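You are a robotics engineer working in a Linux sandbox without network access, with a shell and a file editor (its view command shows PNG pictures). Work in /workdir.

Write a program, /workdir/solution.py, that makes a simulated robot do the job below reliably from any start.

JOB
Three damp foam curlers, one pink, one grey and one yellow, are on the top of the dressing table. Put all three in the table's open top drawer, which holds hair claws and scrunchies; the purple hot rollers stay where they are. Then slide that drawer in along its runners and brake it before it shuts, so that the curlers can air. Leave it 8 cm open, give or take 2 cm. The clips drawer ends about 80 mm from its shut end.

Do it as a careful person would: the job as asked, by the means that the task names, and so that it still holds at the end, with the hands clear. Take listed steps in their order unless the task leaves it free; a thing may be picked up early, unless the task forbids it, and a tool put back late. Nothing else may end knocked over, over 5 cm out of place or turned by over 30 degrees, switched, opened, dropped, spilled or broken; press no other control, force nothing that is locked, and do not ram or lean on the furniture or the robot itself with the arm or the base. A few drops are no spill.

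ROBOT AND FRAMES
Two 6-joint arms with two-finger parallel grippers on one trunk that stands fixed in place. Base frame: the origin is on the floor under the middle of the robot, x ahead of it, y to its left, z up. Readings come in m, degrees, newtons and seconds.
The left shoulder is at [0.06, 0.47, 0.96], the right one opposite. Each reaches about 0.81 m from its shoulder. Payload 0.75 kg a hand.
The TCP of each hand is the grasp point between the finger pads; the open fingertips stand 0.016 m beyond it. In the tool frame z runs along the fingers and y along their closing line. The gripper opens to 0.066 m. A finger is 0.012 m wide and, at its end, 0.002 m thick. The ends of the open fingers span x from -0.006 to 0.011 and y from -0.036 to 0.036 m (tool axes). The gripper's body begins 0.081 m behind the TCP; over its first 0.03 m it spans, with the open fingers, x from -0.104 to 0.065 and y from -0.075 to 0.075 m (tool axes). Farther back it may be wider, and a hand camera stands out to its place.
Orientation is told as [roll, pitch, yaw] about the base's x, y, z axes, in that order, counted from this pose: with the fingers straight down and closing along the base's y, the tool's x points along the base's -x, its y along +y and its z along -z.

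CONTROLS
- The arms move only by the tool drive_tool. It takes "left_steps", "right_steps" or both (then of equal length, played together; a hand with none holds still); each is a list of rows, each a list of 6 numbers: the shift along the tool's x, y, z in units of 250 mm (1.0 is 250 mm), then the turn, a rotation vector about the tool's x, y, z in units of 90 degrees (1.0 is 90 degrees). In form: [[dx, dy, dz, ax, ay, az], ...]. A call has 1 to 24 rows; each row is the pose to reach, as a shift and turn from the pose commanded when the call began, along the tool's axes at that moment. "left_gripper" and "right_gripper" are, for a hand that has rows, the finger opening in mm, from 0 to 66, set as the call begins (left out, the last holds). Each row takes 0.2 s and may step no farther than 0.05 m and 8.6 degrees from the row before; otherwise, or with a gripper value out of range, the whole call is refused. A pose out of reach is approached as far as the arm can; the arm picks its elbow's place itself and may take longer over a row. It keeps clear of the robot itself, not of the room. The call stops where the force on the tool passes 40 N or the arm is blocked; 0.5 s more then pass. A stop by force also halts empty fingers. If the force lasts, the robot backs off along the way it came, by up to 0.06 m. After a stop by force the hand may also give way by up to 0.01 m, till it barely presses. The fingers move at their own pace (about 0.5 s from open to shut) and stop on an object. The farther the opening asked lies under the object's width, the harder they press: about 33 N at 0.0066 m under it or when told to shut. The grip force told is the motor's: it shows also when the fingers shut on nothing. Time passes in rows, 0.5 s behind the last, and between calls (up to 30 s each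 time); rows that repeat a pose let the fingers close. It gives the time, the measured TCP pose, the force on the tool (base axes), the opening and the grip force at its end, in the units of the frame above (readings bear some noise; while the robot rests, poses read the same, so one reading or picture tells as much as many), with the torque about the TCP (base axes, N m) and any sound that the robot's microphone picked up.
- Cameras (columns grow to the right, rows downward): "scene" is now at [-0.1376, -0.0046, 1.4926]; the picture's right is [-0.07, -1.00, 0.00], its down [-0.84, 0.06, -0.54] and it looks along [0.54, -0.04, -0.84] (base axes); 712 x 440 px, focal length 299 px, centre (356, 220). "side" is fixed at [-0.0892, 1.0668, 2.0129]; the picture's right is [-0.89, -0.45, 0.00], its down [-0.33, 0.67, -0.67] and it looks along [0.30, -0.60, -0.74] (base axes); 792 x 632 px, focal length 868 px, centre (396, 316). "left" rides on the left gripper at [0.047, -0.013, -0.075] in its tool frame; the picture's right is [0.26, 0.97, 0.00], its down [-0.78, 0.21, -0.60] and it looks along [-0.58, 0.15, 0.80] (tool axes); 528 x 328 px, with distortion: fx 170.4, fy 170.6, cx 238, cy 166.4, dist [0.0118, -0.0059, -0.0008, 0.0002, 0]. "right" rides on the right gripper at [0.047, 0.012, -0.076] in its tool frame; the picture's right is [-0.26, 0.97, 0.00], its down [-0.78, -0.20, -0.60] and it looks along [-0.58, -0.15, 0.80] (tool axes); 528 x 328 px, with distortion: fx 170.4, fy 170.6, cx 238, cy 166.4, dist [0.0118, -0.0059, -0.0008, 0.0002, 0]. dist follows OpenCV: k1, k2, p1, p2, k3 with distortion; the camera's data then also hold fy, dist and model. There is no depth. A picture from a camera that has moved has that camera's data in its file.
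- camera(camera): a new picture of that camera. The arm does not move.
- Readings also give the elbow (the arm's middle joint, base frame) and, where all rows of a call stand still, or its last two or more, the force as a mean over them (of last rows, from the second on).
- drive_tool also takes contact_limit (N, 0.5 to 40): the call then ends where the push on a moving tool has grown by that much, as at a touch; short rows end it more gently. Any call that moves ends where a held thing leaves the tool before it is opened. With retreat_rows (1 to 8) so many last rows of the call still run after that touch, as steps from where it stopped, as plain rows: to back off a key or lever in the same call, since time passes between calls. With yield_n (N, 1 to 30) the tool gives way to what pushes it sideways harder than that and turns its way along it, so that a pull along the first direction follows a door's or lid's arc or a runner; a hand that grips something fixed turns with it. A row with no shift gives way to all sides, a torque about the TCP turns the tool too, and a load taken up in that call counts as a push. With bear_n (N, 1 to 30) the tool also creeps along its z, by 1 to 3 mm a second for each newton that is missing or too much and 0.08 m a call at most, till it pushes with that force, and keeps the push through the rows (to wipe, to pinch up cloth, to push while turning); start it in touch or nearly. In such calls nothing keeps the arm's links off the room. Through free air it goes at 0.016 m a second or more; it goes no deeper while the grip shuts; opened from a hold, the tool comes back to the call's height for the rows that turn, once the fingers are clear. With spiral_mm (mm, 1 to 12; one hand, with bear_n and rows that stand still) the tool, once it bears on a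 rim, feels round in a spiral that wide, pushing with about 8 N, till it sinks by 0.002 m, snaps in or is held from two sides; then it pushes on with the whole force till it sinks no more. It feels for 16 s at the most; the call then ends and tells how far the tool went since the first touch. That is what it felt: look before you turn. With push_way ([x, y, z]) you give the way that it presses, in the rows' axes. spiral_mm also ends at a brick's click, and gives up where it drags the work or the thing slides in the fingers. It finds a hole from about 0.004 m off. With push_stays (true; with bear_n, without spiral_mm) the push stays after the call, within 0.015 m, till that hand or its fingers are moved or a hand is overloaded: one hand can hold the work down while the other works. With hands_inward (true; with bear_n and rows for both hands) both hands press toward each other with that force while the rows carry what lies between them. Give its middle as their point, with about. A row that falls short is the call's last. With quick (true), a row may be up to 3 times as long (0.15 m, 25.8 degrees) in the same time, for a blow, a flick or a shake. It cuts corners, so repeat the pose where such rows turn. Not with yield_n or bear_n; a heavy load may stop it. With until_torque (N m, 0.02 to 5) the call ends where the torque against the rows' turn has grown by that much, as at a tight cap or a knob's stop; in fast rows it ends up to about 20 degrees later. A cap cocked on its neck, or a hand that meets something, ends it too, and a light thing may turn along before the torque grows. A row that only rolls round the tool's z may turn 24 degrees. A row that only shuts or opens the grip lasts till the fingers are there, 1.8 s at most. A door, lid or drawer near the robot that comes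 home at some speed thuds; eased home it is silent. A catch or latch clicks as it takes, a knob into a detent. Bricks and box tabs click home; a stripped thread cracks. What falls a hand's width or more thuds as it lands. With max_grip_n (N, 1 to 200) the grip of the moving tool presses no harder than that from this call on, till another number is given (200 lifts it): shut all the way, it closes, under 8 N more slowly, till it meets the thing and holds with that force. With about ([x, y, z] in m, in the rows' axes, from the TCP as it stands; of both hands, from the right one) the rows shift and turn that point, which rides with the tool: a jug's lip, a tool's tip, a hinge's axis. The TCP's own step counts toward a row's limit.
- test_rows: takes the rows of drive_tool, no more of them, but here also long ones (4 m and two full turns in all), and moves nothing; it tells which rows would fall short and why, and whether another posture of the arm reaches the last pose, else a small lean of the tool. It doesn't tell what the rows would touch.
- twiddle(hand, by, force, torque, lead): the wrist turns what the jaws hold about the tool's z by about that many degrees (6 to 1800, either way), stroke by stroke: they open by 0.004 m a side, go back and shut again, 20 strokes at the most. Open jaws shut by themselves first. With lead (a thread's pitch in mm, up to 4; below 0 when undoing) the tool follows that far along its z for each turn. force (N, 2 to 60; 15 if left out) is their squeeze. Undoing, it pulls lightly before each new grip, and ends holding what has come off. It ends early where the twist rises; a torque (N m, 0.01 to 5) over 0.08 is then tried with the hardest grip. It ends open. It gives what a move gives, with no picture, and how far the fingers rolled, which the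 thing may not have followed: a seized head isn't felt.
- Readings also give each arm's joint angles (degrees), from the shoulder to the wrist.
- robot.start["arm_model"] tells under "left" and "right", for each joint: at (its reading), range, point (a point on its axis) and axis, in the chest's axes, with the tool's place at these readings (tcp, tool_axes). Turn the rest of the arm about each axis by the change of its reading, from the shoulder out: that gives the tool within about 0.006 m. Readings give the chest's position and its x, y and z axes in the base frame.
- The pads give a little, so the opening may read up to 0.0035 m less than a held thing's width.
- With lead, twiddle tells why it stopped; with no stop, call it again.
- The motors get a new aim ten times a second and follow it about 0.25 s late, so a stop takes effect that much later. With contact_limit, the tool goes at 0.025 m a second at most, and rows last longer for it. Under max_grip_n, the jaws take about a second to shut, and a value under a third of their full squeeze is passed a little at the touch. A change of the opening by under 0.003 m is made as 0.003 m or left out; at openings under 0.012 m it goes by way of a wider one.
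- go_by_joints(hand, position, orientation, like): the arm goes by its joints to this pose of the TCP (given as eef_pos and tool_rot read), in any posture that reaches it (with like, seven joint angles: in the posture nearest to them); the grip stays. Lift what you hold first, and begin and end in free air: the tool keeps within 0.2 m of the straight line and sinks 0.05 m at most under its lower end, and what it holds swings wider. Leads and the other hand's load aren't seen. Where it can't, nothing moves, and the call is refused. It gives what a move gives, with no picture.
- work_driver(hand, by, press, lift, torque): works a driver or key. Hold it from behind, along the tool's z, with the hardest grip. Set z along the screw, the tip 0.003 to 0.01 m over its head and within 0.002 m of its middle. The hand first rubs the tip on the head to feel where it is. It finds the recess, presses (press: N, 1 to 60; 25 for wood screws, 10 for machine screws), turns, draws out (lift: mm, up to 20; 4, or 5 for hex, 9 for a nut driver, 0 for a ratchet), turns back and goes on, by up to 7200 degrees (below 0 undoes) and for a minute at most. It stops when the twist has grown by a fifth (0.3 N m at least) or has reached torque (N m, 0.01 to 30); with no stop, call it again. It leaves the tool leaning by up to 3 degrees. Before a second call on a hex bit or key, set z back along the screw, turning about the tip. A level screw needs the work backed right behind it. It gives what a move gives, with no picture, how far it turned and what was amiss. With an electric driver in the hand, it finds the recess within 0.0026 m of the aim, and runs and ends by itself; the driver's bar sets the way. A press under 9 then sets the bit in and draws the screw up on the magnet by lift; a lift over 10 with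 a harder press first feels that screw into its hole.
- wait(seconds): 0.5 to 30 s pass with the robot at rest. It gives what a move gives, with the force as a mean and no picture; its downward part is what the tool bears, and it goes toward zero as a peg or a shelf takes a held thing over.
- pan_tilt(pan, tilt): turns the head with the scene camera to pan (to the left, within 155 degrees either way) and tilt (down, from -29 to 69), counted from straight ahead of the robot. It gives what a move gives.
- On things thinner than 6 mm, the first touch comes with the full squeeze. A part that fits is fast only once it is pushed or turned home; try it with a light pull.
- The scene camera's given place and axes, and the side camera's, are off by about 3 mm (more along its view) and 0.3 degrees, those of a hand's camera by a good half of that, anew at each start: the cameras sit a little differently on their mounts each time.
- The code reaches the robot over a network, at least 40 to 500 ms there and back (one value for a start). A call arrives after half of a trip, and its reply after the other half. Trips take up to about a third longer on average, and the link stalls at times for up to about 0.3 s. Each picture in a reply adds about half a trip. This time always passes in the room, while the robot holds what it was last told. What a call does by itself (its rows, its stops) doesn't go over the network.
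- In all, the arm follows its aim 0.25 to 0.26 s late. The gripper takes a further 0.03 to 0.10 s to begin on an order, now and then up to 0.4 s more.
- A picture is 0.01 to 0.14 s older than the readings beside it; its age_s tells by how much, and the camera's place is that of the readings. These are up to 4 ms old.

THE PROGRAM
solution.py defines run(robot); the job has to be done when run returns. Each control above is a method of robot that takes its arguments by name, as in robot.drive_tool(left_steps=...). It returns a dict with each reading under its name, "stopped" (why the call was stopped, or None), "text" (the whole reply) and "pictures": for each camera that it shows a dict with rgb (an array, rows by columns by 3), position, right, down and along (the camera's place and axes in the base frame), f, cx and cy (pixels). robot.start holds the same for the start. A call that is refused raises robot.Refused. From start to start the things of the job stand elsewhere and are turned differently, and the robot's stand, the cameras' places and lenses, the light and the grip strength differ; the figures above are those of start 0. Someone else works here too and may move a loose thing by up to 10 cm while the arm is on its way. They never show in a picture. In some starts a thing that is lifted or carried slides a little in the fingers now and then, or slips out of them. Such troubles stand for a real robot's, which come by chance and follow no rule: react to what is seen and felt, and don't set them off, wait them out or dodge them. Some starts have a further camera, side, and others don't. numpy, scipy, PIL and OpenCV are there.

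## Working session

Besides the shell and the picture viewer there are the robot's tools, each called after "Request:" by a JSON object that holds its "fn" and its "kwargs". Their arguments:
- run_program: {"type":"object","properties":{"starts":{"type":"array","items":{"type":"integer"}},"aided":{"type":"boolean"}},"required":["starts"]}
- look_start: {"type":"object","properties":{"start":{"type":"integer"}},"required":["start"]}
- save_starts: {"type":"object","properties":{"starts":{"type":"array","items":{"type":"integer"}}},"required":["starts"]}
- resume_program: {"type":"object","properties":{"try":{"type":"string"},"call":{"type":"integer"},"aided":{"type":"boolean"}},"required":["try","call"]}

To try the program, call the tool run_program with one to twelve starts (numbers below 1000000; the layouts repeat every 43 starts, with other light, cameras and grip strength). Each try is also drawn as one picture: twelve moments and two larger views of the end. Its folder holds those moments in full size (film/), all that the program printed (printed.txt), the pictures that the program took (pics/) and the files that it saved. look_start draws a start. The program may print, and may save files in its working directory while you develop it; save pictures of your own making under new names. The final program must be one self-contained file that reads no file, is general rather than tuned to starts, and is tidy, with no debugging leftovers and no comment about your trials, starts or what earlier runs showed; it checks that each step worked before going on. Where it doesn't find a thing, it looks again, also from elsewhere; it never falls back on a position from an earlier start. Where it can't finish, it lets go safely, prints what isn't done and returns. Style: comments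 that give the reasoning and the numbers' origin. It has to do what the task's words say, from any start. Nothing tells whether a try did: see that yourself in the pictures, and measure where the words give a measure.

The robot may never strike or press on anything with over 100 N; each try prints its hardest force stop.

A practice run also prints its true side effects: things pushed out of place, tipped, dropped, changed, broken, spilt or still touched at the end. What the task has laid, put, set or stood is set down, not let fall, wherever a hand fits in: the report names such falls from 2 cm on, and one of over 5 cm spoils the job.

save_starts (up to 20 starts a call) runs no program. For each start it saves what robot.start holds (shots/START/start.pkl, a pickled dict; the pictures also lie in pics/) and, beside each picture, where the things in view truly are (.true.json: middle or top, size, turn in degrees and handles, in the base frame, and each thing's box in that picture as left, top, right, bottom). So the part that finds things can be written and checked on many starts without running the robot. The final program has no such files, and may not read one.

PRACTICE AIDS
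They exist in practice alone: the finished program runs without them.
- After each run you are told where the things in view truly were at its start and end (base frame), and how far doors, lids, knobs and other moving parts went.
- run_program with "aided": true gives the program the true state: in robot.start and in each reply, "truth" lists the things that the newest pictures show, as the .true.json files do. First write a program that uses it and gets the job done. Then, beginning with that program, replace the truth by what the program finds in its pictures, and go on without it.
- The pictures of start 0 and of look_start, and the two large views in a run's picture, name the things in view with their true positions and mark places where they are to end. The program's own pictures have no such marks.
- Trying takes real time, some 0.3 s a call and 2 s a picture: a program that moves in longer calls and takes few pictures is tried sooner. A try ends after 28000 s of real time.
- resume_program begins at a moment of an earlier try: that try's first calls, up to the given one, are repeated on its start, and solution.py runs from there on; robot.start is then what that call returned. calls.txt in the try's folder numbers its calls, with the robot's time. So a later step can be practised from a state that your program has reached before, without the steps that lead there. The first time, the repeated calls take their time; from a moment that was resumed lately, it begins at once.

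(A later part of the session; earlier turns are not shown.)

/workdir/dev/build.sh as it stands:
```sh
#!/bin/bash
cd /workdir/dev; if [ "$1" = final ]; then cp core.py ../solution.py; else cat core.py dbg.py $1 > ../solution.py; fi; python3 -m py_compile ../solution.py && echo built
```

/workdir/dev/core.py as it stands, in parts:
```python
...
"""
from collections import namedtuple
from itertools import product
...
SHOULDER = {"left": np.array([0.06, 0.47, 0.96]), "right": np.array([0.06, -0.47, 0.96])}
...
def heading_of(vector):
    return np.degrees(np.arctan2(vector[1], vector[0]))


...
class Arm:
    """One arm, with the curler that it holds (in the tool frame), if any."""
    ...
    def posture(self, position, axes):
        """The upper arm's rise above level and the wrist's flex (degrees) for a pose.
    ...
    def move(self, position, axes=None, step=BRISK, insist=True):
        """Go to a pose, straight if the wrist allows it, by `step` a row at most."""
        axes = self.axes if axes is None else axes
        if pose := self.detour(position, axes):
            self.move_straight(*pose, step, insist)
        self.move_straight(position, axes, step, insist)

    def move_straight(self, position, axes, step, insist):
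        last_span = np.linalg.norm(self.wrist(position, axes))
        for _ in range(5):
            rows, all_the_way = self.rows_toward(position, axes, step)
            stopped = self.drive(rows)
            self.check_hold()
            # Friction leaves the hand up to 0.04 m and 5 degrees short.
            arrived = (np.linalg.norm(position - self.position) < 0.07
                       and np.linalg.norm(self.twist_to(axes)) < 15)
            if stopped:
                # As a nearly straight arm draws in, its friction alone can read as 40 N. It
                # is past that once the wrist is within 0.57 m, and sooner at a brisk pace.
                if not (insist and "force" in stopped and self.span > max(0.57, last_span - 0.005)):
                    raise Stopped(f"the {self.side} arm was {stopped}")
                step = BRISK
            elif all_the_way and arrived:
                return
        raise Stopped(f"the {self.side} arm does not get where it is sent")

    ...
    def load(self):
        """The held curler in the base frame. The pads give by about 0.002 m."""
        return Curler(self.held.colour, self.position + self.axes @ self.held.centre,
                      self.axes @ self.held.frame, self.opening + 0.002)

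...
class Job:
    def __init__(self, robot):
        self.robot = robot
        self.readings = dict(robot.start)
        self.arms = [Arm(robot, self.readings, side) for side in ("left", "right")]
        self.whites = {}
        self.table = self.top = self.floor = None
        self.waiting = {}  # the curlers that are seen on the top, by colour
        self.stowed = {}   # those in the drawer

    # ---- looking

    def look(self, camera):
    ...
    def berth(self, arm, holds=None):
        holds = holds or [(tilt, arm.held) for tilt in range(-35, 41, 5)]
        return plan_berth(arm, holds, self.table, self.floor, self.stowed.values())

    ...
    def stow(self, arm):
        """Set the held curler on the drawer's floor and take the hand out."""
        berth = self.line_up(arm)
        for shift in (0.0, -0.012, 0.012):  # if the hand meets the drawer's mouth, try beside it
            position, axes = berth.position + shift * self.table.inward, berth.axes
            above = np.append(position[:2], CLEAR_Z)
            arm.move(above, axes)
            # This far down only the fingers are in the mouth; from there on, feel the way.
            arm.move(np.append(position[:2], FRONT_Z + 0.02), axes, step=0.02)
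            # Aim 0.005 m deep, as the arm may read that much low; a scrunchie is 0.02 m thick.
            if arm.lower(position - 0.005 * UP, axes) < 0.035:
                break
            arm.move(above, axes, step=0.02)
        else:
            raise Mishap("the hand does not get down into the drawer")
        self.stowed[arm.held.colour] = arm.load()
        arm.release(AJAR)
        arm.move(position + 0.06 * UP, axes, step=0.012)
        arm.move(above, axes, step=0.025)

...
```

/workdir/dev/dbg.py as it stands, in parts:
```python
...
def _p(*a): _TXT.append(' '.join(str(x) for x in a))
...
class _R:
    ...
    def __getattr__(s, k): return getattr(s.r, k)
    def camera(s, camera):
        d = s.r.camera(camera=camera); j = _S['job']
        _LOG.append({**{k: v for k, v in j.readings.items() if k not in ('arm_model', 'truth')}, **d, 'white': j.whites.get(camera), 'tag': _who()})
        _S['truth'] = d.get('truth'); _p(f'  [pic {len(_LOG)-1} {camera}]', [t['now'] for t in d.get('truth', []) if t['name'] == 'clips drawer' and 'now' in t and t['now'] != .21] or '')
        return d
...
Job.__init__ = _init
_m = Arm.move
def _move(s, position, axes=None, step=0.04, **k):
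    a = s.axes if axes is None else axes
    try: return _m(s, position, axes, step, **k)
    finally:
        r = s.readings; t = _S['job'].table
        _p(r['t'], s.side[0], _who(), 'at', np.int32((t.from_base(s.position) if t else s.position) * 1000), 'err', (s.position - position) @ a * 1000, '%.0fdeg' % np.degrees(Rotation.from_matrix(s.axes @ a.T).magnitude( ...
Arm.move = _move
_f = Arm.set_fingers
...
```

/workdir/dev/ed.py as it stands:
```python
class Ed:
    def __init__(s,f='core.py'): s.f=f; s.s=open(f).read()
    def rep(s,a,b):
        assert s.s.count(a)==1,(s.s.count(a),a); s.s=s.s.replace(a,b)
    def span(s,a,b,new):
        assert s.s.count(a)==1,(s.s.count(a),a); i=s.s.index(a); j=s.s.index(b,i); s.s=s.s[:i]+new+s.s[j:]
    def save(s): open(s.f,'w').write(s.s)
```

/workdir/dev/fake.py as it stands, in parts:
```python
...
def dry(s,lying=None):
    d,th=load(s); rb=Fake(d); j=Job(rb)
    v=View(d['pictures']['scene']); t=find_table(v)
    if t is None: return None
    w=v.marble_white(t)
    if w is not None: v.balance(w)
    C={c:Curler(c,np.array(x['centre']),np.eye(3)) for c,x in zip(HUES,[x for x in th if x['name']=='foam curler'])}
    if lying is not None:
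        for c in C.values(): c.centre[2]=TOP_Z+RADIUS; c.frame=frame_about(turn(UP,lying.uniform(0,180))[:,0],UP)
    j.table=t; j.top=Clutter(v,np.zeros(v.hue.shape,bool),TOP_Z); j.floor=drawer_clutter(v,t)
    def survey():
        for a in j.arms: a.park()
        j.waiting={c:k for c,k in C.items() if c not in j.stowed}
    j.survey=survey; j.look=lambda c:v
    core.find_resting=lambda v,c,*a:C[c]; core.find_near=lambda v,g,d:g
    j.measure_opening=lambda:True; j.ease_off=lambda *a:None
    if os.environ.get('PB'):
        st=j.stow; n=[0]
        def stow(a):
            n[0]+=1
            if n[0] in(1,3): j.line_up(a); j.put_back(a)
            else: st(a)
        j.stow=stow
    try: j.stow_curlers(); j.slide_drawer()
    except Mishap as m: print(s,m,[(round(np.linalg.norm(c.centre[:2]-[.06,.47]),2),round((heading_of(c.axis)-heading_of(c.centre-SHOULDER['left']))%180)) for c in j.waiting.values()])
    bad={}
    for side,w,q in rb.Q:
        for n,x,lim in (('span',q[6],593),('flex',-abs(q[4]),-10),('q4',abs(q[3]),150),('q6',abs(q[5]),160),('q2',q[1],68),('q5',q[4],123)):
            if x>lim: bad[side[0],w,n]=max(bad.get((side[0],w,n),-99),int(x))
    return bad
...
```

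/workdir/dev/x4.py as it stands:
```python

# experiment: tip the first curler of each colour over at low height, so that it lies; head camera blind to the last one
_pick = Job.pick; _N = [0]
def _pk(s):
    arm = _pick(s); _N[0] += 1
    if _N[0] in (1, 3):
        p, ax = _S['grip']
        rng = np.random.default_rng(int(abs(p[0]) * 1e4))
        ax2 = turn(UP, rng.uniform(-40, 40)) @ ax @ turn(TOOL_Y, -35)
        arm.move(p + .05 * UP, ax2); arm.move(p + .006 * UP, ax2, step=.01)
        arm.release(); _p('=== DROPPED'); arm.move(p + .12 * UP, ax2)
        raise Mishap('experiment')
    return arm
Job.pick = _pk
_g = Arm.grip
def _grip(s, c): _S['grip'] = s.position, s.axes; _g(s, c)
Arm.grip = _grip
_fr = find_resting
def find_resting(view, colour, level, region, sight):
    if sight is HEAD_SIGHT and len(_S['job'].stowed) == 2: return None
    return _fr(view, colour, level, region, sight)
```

```bash
cd /workdir/dev && python3 - <<'EOF'
from ed import Ed
e=Ed()
e.rep("# Friction leaves the hand up to 0.04 m and 5 degrees short.","# Friction leaves the hand up to 0.06 m and 6 degrees short.")
e.rep("np.linalg.norm(position - self.position) < 0.07","np.linalg.norm(position - self.position) < 0.08")
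e.save()
s=open('fake.py').read()
s=s.replace("    bad={}\n","    if j.waiting: print(s,'LEFT',[(round(np.linalg.norm(c.centre[:2]-[.06,.47]),3),round((heading_of(c.axis)-heading_of(c.centre-SHOULDER['left']))%180)) for c in j.waiting.values()])\n    bad={}\n")
open('fake.py','w').write(s)
EOF
for k in 2 3 4 5; do python3 fake.py $k > /tmp/f$k.txt 2>&1 & done; wait; grep -v "^Trying" /tmp/f[2345].txt; nproc
cd /workdir; python3 - <<'EOF'
import glob,re
for f in sorted(glob.glob('runs/01[4-7]*/trace.txt')):
    L=[l for l in open(f) if re.match(r'[\d.]+ \w ',l)]
    n=0;re_=[]
    for a,b in zip(L,L[1:]):
        if 'lower<stow' in a and 'lower<stow' not in b:
            n+=1
            if 'fingers' not in b: re_.append(a[:50])
    print(f.split('/')[1],n,re_)
EOF
```

```text
/tmp/f2.txt:6 LEFT [(np.float64(0.726), 87)]
/tmp/f2.txt:11 LEFT [(np.float64(0.735), 94)]
/tmp/f2.txt:13 {'l:close_in:span': 593, 'l:set_fingers:span': 593}
2
014_start11 2 []
014_start12 2 []
014_start23 1 []
014_start33 4 ['200.7 l lower<stow at [ -61 -113  784] err [-15.1 ']
014_start4 2 []
014_start9 2 []
015_start45 2 []
015_start47 3 []
015_start48 3 []
015_start49 3 []
015_start51 3 []
015_start54 3 []
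015_start56 3 []
015_start59 3 []
015_start60 3 []
015_start61 3 []
015_start68 3 []
015_start75 3 []
016_start45 5 ['152.6 r lower<stow at [-63   0 773] err [ -4.8  -7', '266.5 r lower<stow at [-61 -51 773] err [ -5.7 -10']
016_start63 3 []
016_start67 3 []
016_start69 3 []
016_start71 3 []
016_start72 3 []
016_start77 4 ['81.3 r lower<stow at [-64  46 775] err [ -6.6  -9.', '257.9 r lower<stow at [-64  -5 775] err [ -6.2  -8']
016_start78 3 []
017_start23 5 ['534.4 r lower<stow at [-84 -54 963] err [-17.6   9', '539.0 r lower<stow at [-82 -61 942] err [-10.   -6', '543.6 r lower<stow at [-71 -69 929] err [ -2.1   6']
017_start33 3 []
017_start4 0 []
017_start69 3 []
017_start77 6 ['106.1 r lower<stow at [-70  47 774] err [-4.8 -4.6', '228.9 r lower<stow at [-69 -15 774] err [ -5.1  -7', '332.5 r lower<stow at [-73 131 791] err [ -7.5  -4']
017_start9 3 []
```

```bash
cd /workdir/dev && python3 - <<'EOF'
from ed import Ed
e=Ed()
e.rep('''        self.stowed = {}   # those in the drawer
''','''        self.stowed = {}   # those in the drawer
        # Where each hand tries to pass the drawer's mouth, in which it has 0.012 m a side.
        self.lanes = {arm: deque([0.0, -0.012, 0.012]) for arm in self.arms}
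''')
e.rep('''        for shift in (0.0, -0.012, 0.012):  # if the hand meets the drawer's mouth, try beside it
            position, axes = berth.position + shift * self.table.inward, berth.axes
''','''        for lane in list(self.lanes[arm]):
            position, axes = berth.position + lane * self.table.inward, berth.axes
''')
e.rep('''                break
            arm.move(above, axes, step=0.02)
''','''                break
            self.lanes[arm].rotate(-1)  # the hand met the mouth: that lane comes last from now on
            arm.move(above, axes, step=0.02)
''')
e.rep("from collections import namedtuple","from collections import deque, namedtuple")
e.save()
s=open('dbg.py').read()
s=s.replace("_m = Arm.move\n","_m = Arm.move\n_dt = Arm.detour\ndef _det(s, *a):\n    o = _dt(s, *a)\n    if o: _p('   DETOUR', s.side, s.posture(*o))\n    return o\nArm.detour = _det\n")
s=s.replace("    def camera(s, camera):","    def go_by_joints(s, **k):\n        d = s.r.go_by_joints(**k); _p('   BYJOINTS', d[k['hand'] + '_joint angles'], d['stopped']); return d\n    def camera(s, camera):")
open('dbg.py','w').write(s)
EOF
./build.sh x4.py
```

```text
built
```

Request:
{"fn": "run_program", "kwargs": {"starts": [4,23,33], "aided": true}}

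```text
start 4: the program ran to its end; ended at 391 s after 229 calls; force stops 0; side effects: none; picture: runs/018_start4/film.png
truly, at the start (base frame, m): foam curler middle [0.691, 0.125, 0.891], turned 147.0 degrees; clips drawer top [0.567, -0.221, 0.665], turned -84.0 degrees; foam curler middle [0.552, 0.212, 0.891], turned 176.0 degrees; foam curler middle [0.586, 0.135, 0.891], turned 106.0 degrees; clips drawer middle [0.498, -0.229, 0.699], slid to 0.21 (shut 0.0, open 0.385); powder compact lid middle [0.483, 0.725, 0.875], turned to -0.0 degrees (shut 0.0, open 125.0); powder compact middle [0.483, 0.725, 0.866], turned -70.0 degrees; hot roller middle [0.507, 0.597, 0.891], turned -84.0 degrees; hot roller middle [0.515, 0.527, 0.891], turned -84.0 degrees; nail polish cap middle [0.595, -0.289, 0.902], turned -84.0 degrees; steamer key middle [0.616, 0.778, 0.922], slid to -0.0 (shut 0.0, open 0.002); makeup brush middle [0.546, -0.114, 0.866], turned -84.0 degrees; hot roller middle [0.522, 0.458, 0.891], turned -84.0 degrees; nail polish bottle middle [0.595, -0.289, 0.879], turned -84.0 degrees; hot roller switch middle [0.633, 0.5, 0.897], turned to -8.0 degrees (shut -8.0, open 8.0); facial steamer middle [0.692, 0.809, 0.973], turned -84.0 degrees
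truly, at the end (base frame, m): foam curler middle [0.582, -0.288, 0.696], turned -157.0 degrees; foam curler middle [0.569, -0.188, 0.696], turned 158.0 degrees; foam curler middle [0.577, -0.234, 0.696], turned -59.0 degrees; clips drawer middle [0.631, -0.214, 0.699], slid to 0.0768 (shut 0.0, open 0.385); hot roller middle [0.507, 0.597, 0.891], turned -84.0 degrees; hot roller middle [0.515, 0.527, 0.891], turned -84.0 degrees; powder compact lid middle [0.483, 0.725, 0.875], turned to -0.0 degrees (shut 0.0, open 125.0); powder compact middle [0.483, 0.725, 0.866], turned -70.0 degrees; hot roller middle [0.522, 0.458, 0.891], turned -84.0 degrees; steamer key middle [0.616, 0.778, 0.922], slid to -0.0 (shut 0.0, open 0.002)
truly, parts that move: clips drawer slides from 0 (shut) to 385 (open) mm: 210 at the start, 76.8 to 210 on the way, 76.8 at the end; powder compact lid turns from 0 (shut) to 125 (open) degrees: -0 at the start, -0 to -0 on the way, -0 at the end; steamer key slides from 0 (shut) to 2 (open) mm: -0 at the start, -0 to -0 on the way, -0 at the end; hot roller switch turns from -8 (shut) to 8 (open) degrees: -8 at the start, -8 to -8 on the way, -8 at the end; hair claw jaw turns from 0 (shut) to 42 (open) degrees: -0 at the start, -0 to -0 on the way, -0 at the end; battery cover turns from 0 (shut) to 100 (open) degrees: -0 at the start, -0 to -0 on the way, -0 at the end; mirror light key slides from 0 (shut) to 2 (open) mm: -0 at the start, -0 to -0 on the way, -0 at the end; makeup mirror head turns from 0 (shut) to 40 (open) degrees: 0 at the start, 0 to 0 on the way, 0 at the end
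Trying again: experiment.
Trying again: experiment.
Done: the curlers are in the drawer, 77 mm open.

start 23: the program ran to its end; ended at 346 s after 194 calls; force stops 0; side effects: curler on the floor; mirror cell was pushed out of place; picture: runs/018_start23/film.png
truly, at the start (base frame, m): foam curler middle [0.57, 0.179, 0.891], turned -83.0 degrees; clips drawer top [0.565, -0.107, 0.665], turned -97.0 degrees; foam curler middle [0.684, 0.306, 0.891], turned 88.0 degrees; foam curler middle [0.729, 0.365, 0.891], turned 76.0 degrees; clips drawer middle [0.497, -0.098, 0.699], slid to 0.21 (shut 0.0, open 0.385); nail polish cap middle [0.577, -0.179, 0.902], turned -97.0 degrees; nail polish bottle middle [0.577, -0.179, 0.879], turned -97.0 degrees; makeup brush middle [0.569, 0.002, 0.866], turned -97.0 degrees; scrunchie middle [0.376, -0.112, 0.675], turned -93.0 degrees; hair claw jaw middle [0.382, -0.224, 0.68], turned to -0.0 degrees (shut 0.0, open 42.0); scrunchie middle [0.39, -0.011, 0.675], turned -99.0 degrees; hair claw middle [0.4, -0.229, 0.688], turned -105.0 degrees; hair claw jaw middle [0.374, 0.081, 0.68], turned to -0.0 degrees (shut 0.0, open 42.0); hair claw middle [0.392, 0.078, 0.688], turned -101.0 degrees; hair claw jaw middle [0.432, 0.073, 0.68], turned to -0.0 degrees (shut 0.0, open 42.0)
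truly, at the end (base frame, m): foam curler middle [0.571, -0.177, 0.015], turned 174.0 degrees; foam curler middle [0.581, -0.077, 0.696], turned 9.0 degrees; foam curler middle [0.583, -0.128, 0.696], turned -167.0 degrees; clips drawer middle [0.629, -0.114, 0.699], slid to 0.0767 (shut 0.0, open 0.385); hairbrush middle [0.506, -0.573, 0.88], turned -94.0 degrees; wax warmer dial middle [0.605, -0.633, 0.904], turned to 0.0 degrees (shut 0.0, open 180.0)
truly, parts that move: clips drawer slides from 0 (shut) to 385 (open) mm: 210 at the start, 76.7 to 210 on the way, 76.7 at the end; hair claw jaw turns from 0 (shut) to 42 (open) degrees: -0 at the start, -0 to -0 on the way, -0 at the end; hair claw jaw turns from 0 (shut) to 42 (open) degrees: -0 at the start, -0 to -0 on the way, -0 at the end; hair claw jaw turns from 0 (shut) to 42 (open) degrees: -0 at the start, -0 to -0 on the way, -0 at the end; wax warmer dial turns from 0 (shut) to 180 (open) degrees: 0 at the start, 0 to 0 on the way, 0 at the end; hair dryer switch slides from 0 (shut) to 16 (open) mm: -0 at the start, -0 to -0 on the way, -0 at the end; hair claw jaw turns from 0 (shut) to 42 (open) degrees: -0 at the start, -0 to -0 on the way, -0 at the end; mirror light key slides from 0 (shut) to 2 (open) mm: -0 at the start, -0 to -0 on the way, -0 at the end
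Trying again: experiment.
Trying again: experiment.
Trying again: the left hand does not get round the grey curler.
Not done: the pink curler is not seen in the drawer.

start 33: the program ran to its end; ended at 259 s after 172 calls; force stops 1, the hardest at 40 N; side effects: none; picture: runs/018_start33/film.png
truly, at the start (base frame, m): foam curler middle [0.389, 0.568, 0.891], turned 120.0 degrees; clips drawer top [0.55, 0.286, 0.665], turned -51.0 degrees; foam curler middle [0.31, 0.722, 0.891], turned 46.0 degrees; foam curler middle [0.489, 0.621, 0.891], turned 139.0 degrees; clips drawer middle [0.497, 0.243, 0.699], slid to 0.21 (shut 0.0, open 0.385); makeup brush middle [0.475, 0.365, 0.866], turned -51.0 degrees; hair dryer middle [0.627, 0.514, 0.885], turned 118.0 degrees; rechargeable battery middle [0.205, 0.714, 0.867], turned -51.0 degrees; lipstick cap middle [0.275, 0.771, 0.911], turned -51.0 degrees; nail polish cap middle [0.611, 0.245, 0.902], turned -51.0 degrees; hair dryer switch middle [0.658, 0.47, 0.911], slid to -0.0 (shut 0.0, open 0.016)
truly, at the end (base frame, m): foam curler middle [0.548, 0.311, 0.68], turned 46.0 degrees; foam curler middle [0.495, 0.359, 0.68], turned -144.0 degrees; foam curler middle [0.601, 0.248, 0.68], turned -138.0 degrees; clips drawer middle [0.601, 0.327, 0.699], slid to 0.0765 (shut 0.0, open 0.385); lipstick cap middle [0.275, 0.771, 0.911], turned -51.0 degrees; rechargeable battery middle [0.205, 0.714, 0.867], turned -51.0 degrees; lipstick middle [0.275, 0.771, 0.875], turned -51.0 degrees; hot roller middle [0.146, 0.834, 0.891], turned -51.0 degrees; makeup mirror head middle [0.512, 0.847, 1.06], turned to 0.0 degrees (shut 0.0, open 40.0); battery cover middle [0.454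, 0.801, 0.894], turned to -0.0 degrees (shut 0.0, open 100.0); mirror light key middle [0.5, 0.763, 0.878], slid to -0.0 (shut 0.0, open 0.002); hot roller switch middle [0.216, 0.93, 0.897], turned to -8.0 degrees (shut -8.0, open 8.0); hot roller middle [0.102, 0.889, 0.891], turned -51.0 degrees; lighted makeup mirror middle [0.487, 0.827, 0.945], turned -51.0 degrees; makeup brush middle [0.475, 0.365, 0.866], turned -51.0 degrees; hair dryer middle [0.627, 0.514, 0.885], turned 118.0 degrees
truly, parts that move: clips drawer slides from 0 (shut) to 385 (open) mm: 210 at the start, 76.5 to 210 on the way, 76.5 at the end; hair dryer switch slides from 0 (shut) to 16 (open) mm: -0 at the start, -0 to -0 on the way, -0 at the end; makeup mirror head turns from 0 (shut) to 40 (open) degrees: 0 at the start, 0 to 0 on the way, 0 at the end; battery cover turns from 0 (shut) to 100 (open) degrees: -0 at the start, -0 to -0 on the way, -0 at the end; mirror light key slides from 0 (shut) to 2 (open) mm: -0 at the start, -0 to -0 on the way, -0 at the end; hot roller switch turns from -8 (shut) to 8 (open) degrees: -8 at the start, -8 to -8 on the way, -8 at the end; hair claw jaw turns from 0 (shut) to 42 (open) degrees: -0 at the start, -0 to -0 on the way, -0 at the end; hair claw jaw turns from 0 (shut) to 42 (open) degrees: -0 at the start, -0 to -0 on the way, -0 at the end
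Trying again: experiment.
Trying again: experiment.
Done: the curlers are in the drawer, 76 mm open.
```

```bash
cd /workdir && grep -v "plan_grasp None" runs/018_start23/trace.txt | sed -n 22,130p | cut -c1-170
```

```text
23.5 l close_in<pick at [ 12 295 910] err [ 7.4 -2.4  3.4] 1deg F [-16   8   0] op 0.066 q [29 28 82  0 39  0] 
  [pic 4 left] 
     find_near pink [ 27.9 292.5 885.7] tilt 5 m 0.98 tool [-1.   3.6 29.5] [33.7 -3.2] vs true [ 3.7  5.9 -5.3] tilt 0 
25.2 l close_in<pick at [ 30 291 900] err [-0.4 -0.6 -0.1] 0deg F [-17   9   1] op 0.066 q [28 32 78  0 39  0] 
  [pic 5 left] 
     find_near pink [ 28.6 292.7 886.5] tilt 6 m 0.98 tool [ 9.4  0.4 11.2] [34.4 -4.2] vs true [ 4.4  6.  -4.5] tilt 0 
30.8 l fingers (0,) 0.0201 0.066 9.2 
32.7 l pick<_pk at [ 26 296 946] err [15.2  1.2 23.8] 2deg F [-1  0 -9] op 0.0192 q [28 29 73  0 48  0] 
34.1 l pick<_pk at [ -13  305 1028] err [-8.8  0.2 -4.5] 1deg F [ 19 -10   2] op 0.0192 q [29 16 78  0 53  0] 
36.7 l _pk<stow_curlers at [ 26 292 972] err [-17.4   1.6 -13.2] 2deg F [-5  6  4] op 0.0192 q [ 41  24  96 -90  37 111] 
39.3 l _pk<stow_curlers at [ 31 288 910] err [-3.9 -2.6 -1.2] 1deg F [-4  4  6] op 0.0186 q [ 41  32  96 -99  38 122] 
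   SOUND heard: thud, thud
40.8 l fingers (0.066,) 0.066 0.066 0.0 
=== DROPPED
   SOUND heard: thud
42.4 l _pk<stow_curlers at [ 30 289 993] err [25.4 -1.4 11. ] 3deg F [ 0  0 -8] op 0.066 q [ 40  23  91 -76  38  94] 
46.9 l park<survey at [-339  668 1130] err [ 8.  -0.1 -0.7] 3deg F [ -7  -6 -11] op 0.066 q [-36 -23  99   3 102 -35] 
  [pic 6 scene] 
     find_table (array([ 512.6, -102.4]), -6.6, 0.2104) 
     find_resting pink 0.86 None 
     find_resting grey [172.  494.5 890.9] tilt 0 m 0.94 vs true [11.1  4.2 -0.1] tilt 0 
     find_resting yellow [132.5 429.5 891. ] tilt 0 m 0.93 vs true [ 9.5  3.1 -0. ] tilt 0 
     plan_grasp left grey pitch 45 swing 30 open 0.066 score 6.8 
     plan_grasp left yellow pitch 30 swing 0 open 0.066 score 29.9 
53.1 l approach<pick at [  87  441 1013] err [6.  5.5 3.7] 1deg F [-23   6  -6] op 0.066 q [13 32 56  0 62  0] 
54.1 l approach<pick at [ 93 435 990] err [-7.   0.7 -4. ] 1deg F [4 0 7] op 0.066 q [14 33 60  0 56  0] 
  [pic 7 left] 
     find_resting grey [161.5 492.9 876.7] tilt 4 m 0.94 tool [  6.8  65.7 128.8] [32.4 -4.4] vs true [  0.5   3.8 -14.3] tilt 0 
     find_resting yellow [123.6 425.3 880.1] tilt 2 m 0.96 tool [ 29.6  -6.4 111.2] [30.9 -2.3] vs true [  0.1  -0.  -10.9] tilt 0 
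56.7 l close_in<pick at [ 98 428 942] err [-0.  -0.2  0.2] 1deg F [ 4 -1  6] op 0.066 q [14 35 64  0 49  0] 
  [pic 8 left] 
     find_near yellow [121.1 429.4 885.2] tilt 3 m 0.97 tool [ 9.8  3.6 60.8] [31.1 -3.1] vs true [-1.9  4.4 -5.8] tilt 0 
58.5 l close_in<pick at [109 428 911] err [ 6.1 -3.1  4. ] 1deg F [-24   6  -2] op 0.066 q [14 40 61  0 48  0] 
  [pic 9 left] 
     find_near yellow [123.6 430.7 885. ] tilt 3 m 0.97 tool [ 0.6  4.1 29.4] [30.9 -3.2] vs true [ 0.7  5.4 -6. ] tilt 0 
60.3 l close_in<pick at [124 431 899] err [1.3 0.  0.2] 0deg F [-26   4   0] op 0.066 q [14 44 57  0 48  0] 
  [pic 10 left] 
     find_near yellow [125.1 431.1 886.2] tilt 4 m 0.98 tool [ 6.1 -0.2 11.5] [32.8 -3.7] vs true [ 2.3  5.5 -4.8] tilt 0 
67.0 l fingers (0,) 0.0192 0.066 7.7 
68.8 l pick<_pk at [119 432 941] err [16.6  0.2 26.2] 3deg F [-1  0 -9] op 0.0192 q [14 43 49  0 59  0] 
70.2 l pick<_pk at [  84  434 1029] err [-7.1  3.1 -6.3] 1deg F [26 -5  3] op 0.0192 q [14 30 57  0 60  0] 
     plan_berth left [-75.   35.3 712.3] tilt 30 score 51.0 
     plan_berth right [-72.1  37.  712.5] tilt 0 score 53.8 
     plan_berth left [-75.   35.3 712.3] tilt 30 score 51.0 
73.1 l bring_over_drawer<line_up at [  21  178 1037] err [ -5.2  -3.  -18.5] 1deg F [-18  14  -6] op 0.0192 q [39 30 59 -1 49  1] 
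76.0 l bring_over_drawer<line_up at [ -89   80 1019] err [0.5 3.1 0.8] 1deg F [-17  20  -8] op 0.0192 q [ 47  32  56  15  62 -55] 
  [pic 11 left] 
     find_near yellow [ -86.8   84.3 1008.6] tilt 14 m 0.96 tool [ 9.1 -0.2  8. ] [30.1  0.1] vs true [ 2.1  6.3 -0.4] tilt 17 
     plan_berth left [-75.   36.  710.2] tilt 30 score 50.9 
78.3 l stow<deliver at [-77  36 919] err [ 0.5 -2.3 -0.1] 1deg F [-17  21   0] op 0.0192 q [ 50  45  51  16  54 -56] 
80.1 l stow<deliver at [-71  30 850] err [-7.7  4.8 -2.7] 1deg F [ 3 -4  5] op 0.0192 q [ 50  50  56  19  43 -61] 
81.8 l lower<stow at [-74  35 827] err [ 0.1 -0.   0.5] 0deg F [ 3 -3  4] op 0.0192 q [ 50  51  58  19  41 -61] 
83.4 l lower<stow at [-75  35 805] err [-0.5 -1.   0.2] 0deg F [1 0 5] op 0.0192 q [ 50  53  59  20  39 -62] 
85.0 l lower<stow at [-76  36 781] err [ 0.7 -2.2  0.9] 0deg F [-4  4  6] op 0.0192 q [ 50  55  59  22  37 -64] 
86.6 l lower<stow at [-76  37 756] err [ 3.2 -2.7  1.8] 1deg F [-14  15   7] op 0.0192 q [ 50  58  59  23  35 -66] 
88.2 l lower<stow at [-74  37 734] err [ 1.   0.7 -0.5] 0deg F [-15  17   8] op 0.0192 q [ 50  61  58  24  32 -67] 
89.9 l lower<stow at [-74  36 712] err [ 1.   0.9 -0. ] 1deg F [-14  18   8] op 0.0192 q [ 50  64  56  25  31 -68] 
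91.1 l lower<stow at [-73  34 708] err [-3.   2.3 -1.6] 0deg F [-15  18   9] op 0.0192 q [ 50  65  55  26  31 -69] 
92.3 l fingers (0.05,) 0.0502 0.066 0.0 
94.6 l stow<deliver at [-77  40 743] err [16.8 -9.  20. ] 2deg F [ 18 -18 -12] op 0.0502 q [ 50  60  58  22  35 -65] 
97.6 l stow<deliver at [-77  38 914] err [ 4.2 -3.9  3.3] 1deg F [ 0  1 -9] op 0.0502 q [ 50  45  52  16  54 -56] 
103.2 l park<survey at [-341  671 1124] err [9.8 3.4 5.5] 4deg F [ -7  -6 -11] op 0.0502 q [-38 -22 100   4 102 -37] 
  [pic 12 scene] 
     find_table (array([ 512.6, -102.4]), -6.6, 0.2103) 
     find_resting pink 0.86 None 
     find_resting grey [172.5 494.8 890.9] tilt 0 m 0.94 vs true [11.5  4.5 -0.1] tilt 0 
     plan_grasp left grey pitch 70 swing 45 open 0.05 score 17.9 
109.4 l approach<pick at [ 111  442 1014] err [4.  3.9 5. ] 1deg F [-19  11   0] op 0.0502 q [ 29  40  62 -73  63  93] 
110.8 l approach<pick at [113 438 943] err [-6.1 -1.1  0.1] 1deg F [ 4 -2  5] op 0.0502 q [ 29  46  66 -79  61 106] 
  [pic 13 left] 
     find_resting grey [159.9 513.8 880.8] tilt 2 m 0.98 tool [ 30.2  23.5 101.5] [68.3  2.2] vs true [  1.1  24.8 -10.2] tilt 0 
113.1 l close_in<pick at [123 474 916] err [-0.3 -3.5 -2.5] 0deg F [ 3 -3  5] op 0.0502 q [ 25  47  69 -83  56 109] 
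  [pic 14 left] 
     find_near grey [161.9 513.2 884.7] tilt 1 m 0.97 tool [11.4  2.  62.5] [70.  -2.5] vs true [ 3.1 24.  -6.3] tilt 0 
115.0 l close_in<pick at [146 501 901] err [6.3 2.2 1.2] 1deg F [-23   7   4] op 0.0502 q [ 21  51  63 -82  53 106] 
  [pic 15 left] 
     find_near grey [164.1 511.9 886. ] tilt 2 m 0.97 tool [ 7.2 -4.9 24. ] [68.1 -3. ] vs true [ 5.1 22.5 -5. ] tilt 0 
116.7 l close_in<pick at [163 512 901] err [-0.   0.7  0.1] 0deg F [-24   8   5] op 0.0502 q [ 20  55  57 -80  52 102] 
  [pic 16 left] 
     find_near grey [164.  509.2 886. ] tilt 2 m 0.97 tool [15.7 -2.8  3.3] [68.3 -2.1] vs true [ 4.7 19.8 -5. ] tilt 0 
121.1 l fingers (0,) 0.0195 0.066 6.7 
122.9 l pick<_pk at [157 505 940] err [22.2 -0.1 11.5] 2deg F [27 -8 -7] op 0.0174 q [ 21  50  57 -76  54  95] 
124.7 l pick<_pk at [  97  454 1022] err [-2.2 -0.7 -2.5] 1deg F [ 23 -10  -2] op 0.0174 q [ 28  35  69 -75  62  97] 
126.8 l _pk<stow_curlers at [161 511 971] err [-20.    1.2   2.4] 2deg F [-24   8   6] op 0.0174 q [  21   61   54 -116   72  125] 
129.4 l _pk<stow_curlers at [167 510 947] err [-38.4  -3.9  11. ] 4deg F [-19   6  19] op 0.0174 q [  21   67   48 -118   73  127] 
130.9 l fingers (0.066,) 0.0657 0.066 0.0 
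=== DROPPED
132.3 l _pk<stow_curlers at [167 512 956] err [ 63.6  -3.  -14.1] 5deg F [ 27 -10 -10] op 0.0657 q [  21   62   53 -115   69  118] 
136.7 l park<survey at [-339  669 1139] err [ 7.8  1.4 -9.3] 3deg F [ -7  -6 -11] op 0.0657 q [-36 -22  97   2 104 -35] 
  [pic 17 scene] 
     find_table (array([ 512.6, -102.7]), -6.6, 0.2104) 
     find_resting pink 0.86 None 
     find_resting grey [ 94.4 528.  876.5] tilt 90 m 0.92 vs true [8.7 3.1 1.5] tilt 90 
     plan_grasp left grey pitch 32 swing 17 open 0.066 score 10.7 
141.8 l approach<pick at [  34  510 1015] err [4.7 6.1 2.9] 2deg F [-18   4  -3] op 0.0657 q [ 11  19  77 -15  55  28] 
143.0 l approach<pick at [ 44 505 966] err [-8.3 -1.9 -3.5] 1deg F [3 0 6] op 0.0657 q [ 12  22  83 -18  45  33] 
  [pic 18 left] 
     find_resting grey [ 85.4 531.2 861.1] tilt 89 m 0.96 tool [ 18.   11.8 113.5] [-56.1  32.8] vs true [  0.2   7.3 -13.9] tilt 90 
145.5 l close_in<pick at [ 48 510 913] err [ 1.1 -3.4 -0.2] 0deg F [ 4 -1  6] op 0.0657 q [ 11  26  86 -19  38  34] 
  [pic 19 left] 
     find_near grey [ 88.8 535.5 862.7] tilt 90 m 0.96 tool [-12.1  11.7  67.5] [-57.7  36.1] vs true [  4.   11.2 -12.3] tilt 90 
147.5 l close_in<pick at [ 66 523 885] err [ 2.7  0.8 -1.3] 1deg F [-18   1   6] op 0.0657 q [  9  32  82 -18  36  33] 
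  [pic 20 left] 
     find_near grey [ 89.7 534.6 865.6] tilt 88 m 0.96 tool [-11.3   3.1  30.2] [-56.2  36.4] vs true [ 3.8 11.2 -9.4] tilt 90 
149.2 l close_in<pick at [ 84 526 885] err [-9.9 -0.5 -9.1] 1deg F [-17   1  12] op 0.0657 q [  9  34  78 -19  36  32] 
  [pic 21 left] 
     find_near grey [ 97.7 528.5 866.8] tilt 87 m 0.98 tool [-1.2 -2.5 22.6] [-54.   31.5] vs true [ 4.  10.2 -8.2] tilt 90 
150.7 l close_in<pick at [ 92 526 884] err [-11.3   4.5  -6.1] 2deg F [-21   4  15] op 0.066 q [  9  36  76 -19  37  32] 
  [pic 22 left] 
```

View /workdir/runs/018_start23/film.png

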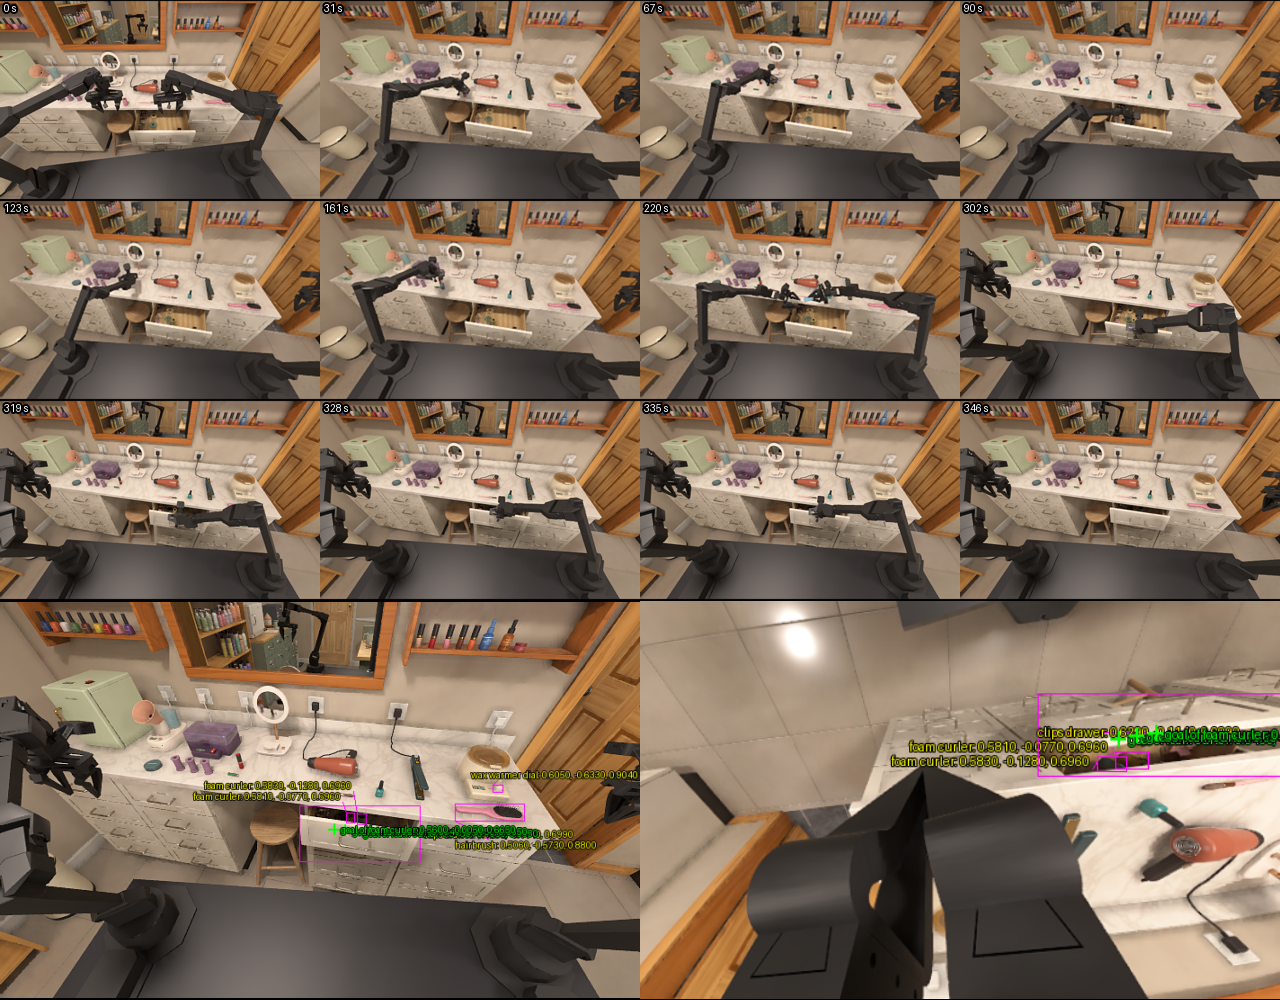

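```bash
cd /workdir && grep -v "plan_grasp None" runs/018_start23/trace.txt | sed -n 130,175p | cut -c1-170; grep -n "DETOUR\|BYJOINTS" runs/018*/trace.txt; python3 - <<'EOF'
import pickle,cv2,numpy as np
L=pickle.load(open('/workdir/runs/018_start23/log.pkl','rb'))
def im(i):
    p=list(L[i]['pictures'].values())[0]; a=cv2.imdecode(p['rgb'],1)[...,::-1]
    if a.shape[1]>600: a=a[90:254,150:414]
    a=np.ascontiguousarray(cv2.resize(a,(528,328))); cv2.putText(a,str(i),(5,20),0,.7,(0,255,0),2); return a
I=[12,13,17,18,20,22,25,27,28]
cv2.imwrite('/workdir/dev/v/a.png',np.vstack([np.hstack([im(i) for i in I[k:k+3]]) for k in(0,3,6)]))
EOF
```

```text
  [pic 22 left] 
     find_near grey [101.  525.1 867.2] tilt 87 m 0.97 tool [ 3.5 -4.1 18.4] [-53.2  25.7] vs true [ 3.9  9.5 -7.8] tilt 90 
152.9 l close_in<pick at [ 60 507 875] err [27.  -0.3 36.5] 5deg F [22 -3 -4] op 0.0657 q [ 11  33  80 -17  41  35] 
  [pic 23 left] 
     find_near grey [103.  526.5 864.6] tilt 88 m 0.97 tool [-36.6   3.6  31.3] [-59.8  25.4] vs true [  5.1  12.6 -10.4] tilt 90 
154.6 l close_in<pick at [ 76 511 892] err [ 3.8 -2.1 -7. ] 1deg F [-9  1 -2] op 0.0657 q [ 10  33  78 -18  40  33] 
  [pic 24 left] 
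     find_near grey [101.6 524.2 865.7] tilt 88 m 0.96 tool [-9.7  4.1 36.6] [-56.1  26.2] vs true [ 3.4 10.5 -9.3] tilt 90 
156.5 l close_in<pick at [ 93 516 885] err [ -8.5  -1.  -10.6] 1deg F [-19   2   0] op 0.0657 q [ 10  36  75 -18  38  33] 
  [pic 25 left] 
     find_near grey [101.1 523.6 867.3] tilt 87 m 0.97 tool [ 2.2  4.4 20.7] [-54.2  26.6] vs true [ 2.9 10.  -7.7] tilt 90 
158.0 l close_in<pick at [ 96 518 885] err [-10.7   0.1  -6.7] 2deg F [-20   4   6] op 0.0657 q [ 10  37  74 -19  38  33] 
  [pic 26 left] 
     find_near grey [101.4 523.4 867.4] tilt 87 m 0.97 tool [ 4.6  3.5 18.3] [-53.5  25.2] vs true [ 2.1  9.7 -7.6] tilt 90 
159.6 l fingers (0.066,) 0.0657 0.066 0.1 
161.4 l pick<_pk at [ 33 508 992] err [12.1 -0.4 25.1] 3deg F [16 -3 -1] op 0.0657 q [ 11  20  79 -15  53  30] 
165.1 l park<survey at [-335  670 1129] err [3.7 1.5 0.6] 2deg F [ 1  1 -9] op 0.0657 q [-35 -21  98   2 103 -35] 
  [pic 27 scene] 
     find_table (array([ 512.6, -102.6]), -6.6, 0.2103) 
     find_resting pink 0.86 None 
     find_resting grey [109.  518.1 876.5] tilt 90 m 0.91 vs true [9.2 3.6 1.5] tilt 90 
     plan_grasp left grey pitch 45 swing 62 open 0.066 score 17.9 
170.6 l approach<pick at [  64  458 1024] err [-3.7  3.7 -2.7] 1deg F [-26  14  -7] op 0.0657 q [ 26  42  43 -45  87  80] 
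172.1 l approach<pick at [ 69 453 951] err [-3.4 -2.6 -4.3] 1deg F [ 3 -1  4] op 0.0657 q [ 26  44  52 -46  78  90] 
  [pic 28 left] 
     find_resting grey [ 92.1 523.5 863.6] tilt 86 m 0.98 tool [ 12.3  13.4 112.9] [-39.7 -33.5] vs true [ -6.9  10.9 -11.4] tilt 90 
174.4 l close_in<pick at [ 62 481 895] err [10.6  0.6  9.5] 1deg F [ 8 -3 -1] op 0.0657 q [ 23  44  63 -47  70  95] 
  [pic 29 left] 
     find_near grey [ 94.3 528.  866.1] tilt 88 m 0.97 tool [-19.   -7.5  59.8] [-42.9 -34.2] vs true [-4.2 15.1 -8.9] tilt 90 
176.3 l close_in<pick at [ 74 508 896] err [-6.1  2.  -7.3] 0deg F [-22   7   1] op 0.0657 q [ 20  44  63 -48  67  94] 
  [pic 30 left] 
     find_near grey [ 96.8 527.8 866.9] tilt 87 m 0.98 tool [  1.8 -10.3  40.1] [-41.8 -34.3] vs true [-1.8 14.6 -8.1] tilt 90 
178.0 l close_in<pick at [ 87 521 873] err [-0.3 -0.7  0.9] 0deg F [-24   7   2] op 0.0657 q [ 19  48  60 -48  65  93] 
  [pic 31 left] 
     find_near grey [ 97.9 528.5 867.8] tilt 88 m 0.98 tool [-4.3 -6.2 11.8] [-42.7 -35.4] vs true [-0.6 15.3 -7.2] tilt 90 
183.5 l fingers (0,) 0.0205 0.066 8.6 
185.3 l pick<_pk at [ 83 515 915] err [18.8  2.4 21.5] 3deg F [-1  1 -9] op 0.0192 q [ 19  46  55 -45  72  86] 
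186.9 l pick<_pk at [  51  459 1021] err [-0.8 -0.4 -1.9] 0deg F [ 0  0 -8] op 0.0192 q [ 26  38  50 -45  85  83] 
     plan_berth left [-72.1 108.1 709.4] tilt 0 score -18.7 
     plan_berth right [-72.1  -3.  712.5] tilt 0 score 50.6 
190.9 l bring_over_drawer<hand_over at [  24  179 1046] err [-12.6  -0.7 -24. ] 3deg F [-19  17  -8] op 0.0192 q [39 30 58 -1 48  0] 
193.6 l bring_over_drawer<hand_over at [ -88  101 1000] err [ 0.2  0.9 -1.2] 0deg F [-18  15  -5] op 0.0192 q [ 41  30  65  33  59 -59] 
195.6 l hand_over<deliver at [-88  95 990] err [7.3 0.4 7.2] 1deg F [11 -9  0] op 0.0192 q [  36   30   87   88   50 -110] 
199.9 r take_from<hand_over at [ -77  -31 1040] err [ 4.3 -2.6 -2.3] 1deg F [-14  -7  -1] op 0.066 q [ 23  13  97  72  60 -11] 
  [pic 32 right] 
     find_near grey [-84.8  89.1 982.2] tilt 68 m 0.97 tool [ -7.   -0.8 134.1] [-4.8  3.5] vs true [12.6  6.7  1.2] tilt 112 
runs/018_start33/trace.txt:34:   DETOUR left [107.6  37. ]
```

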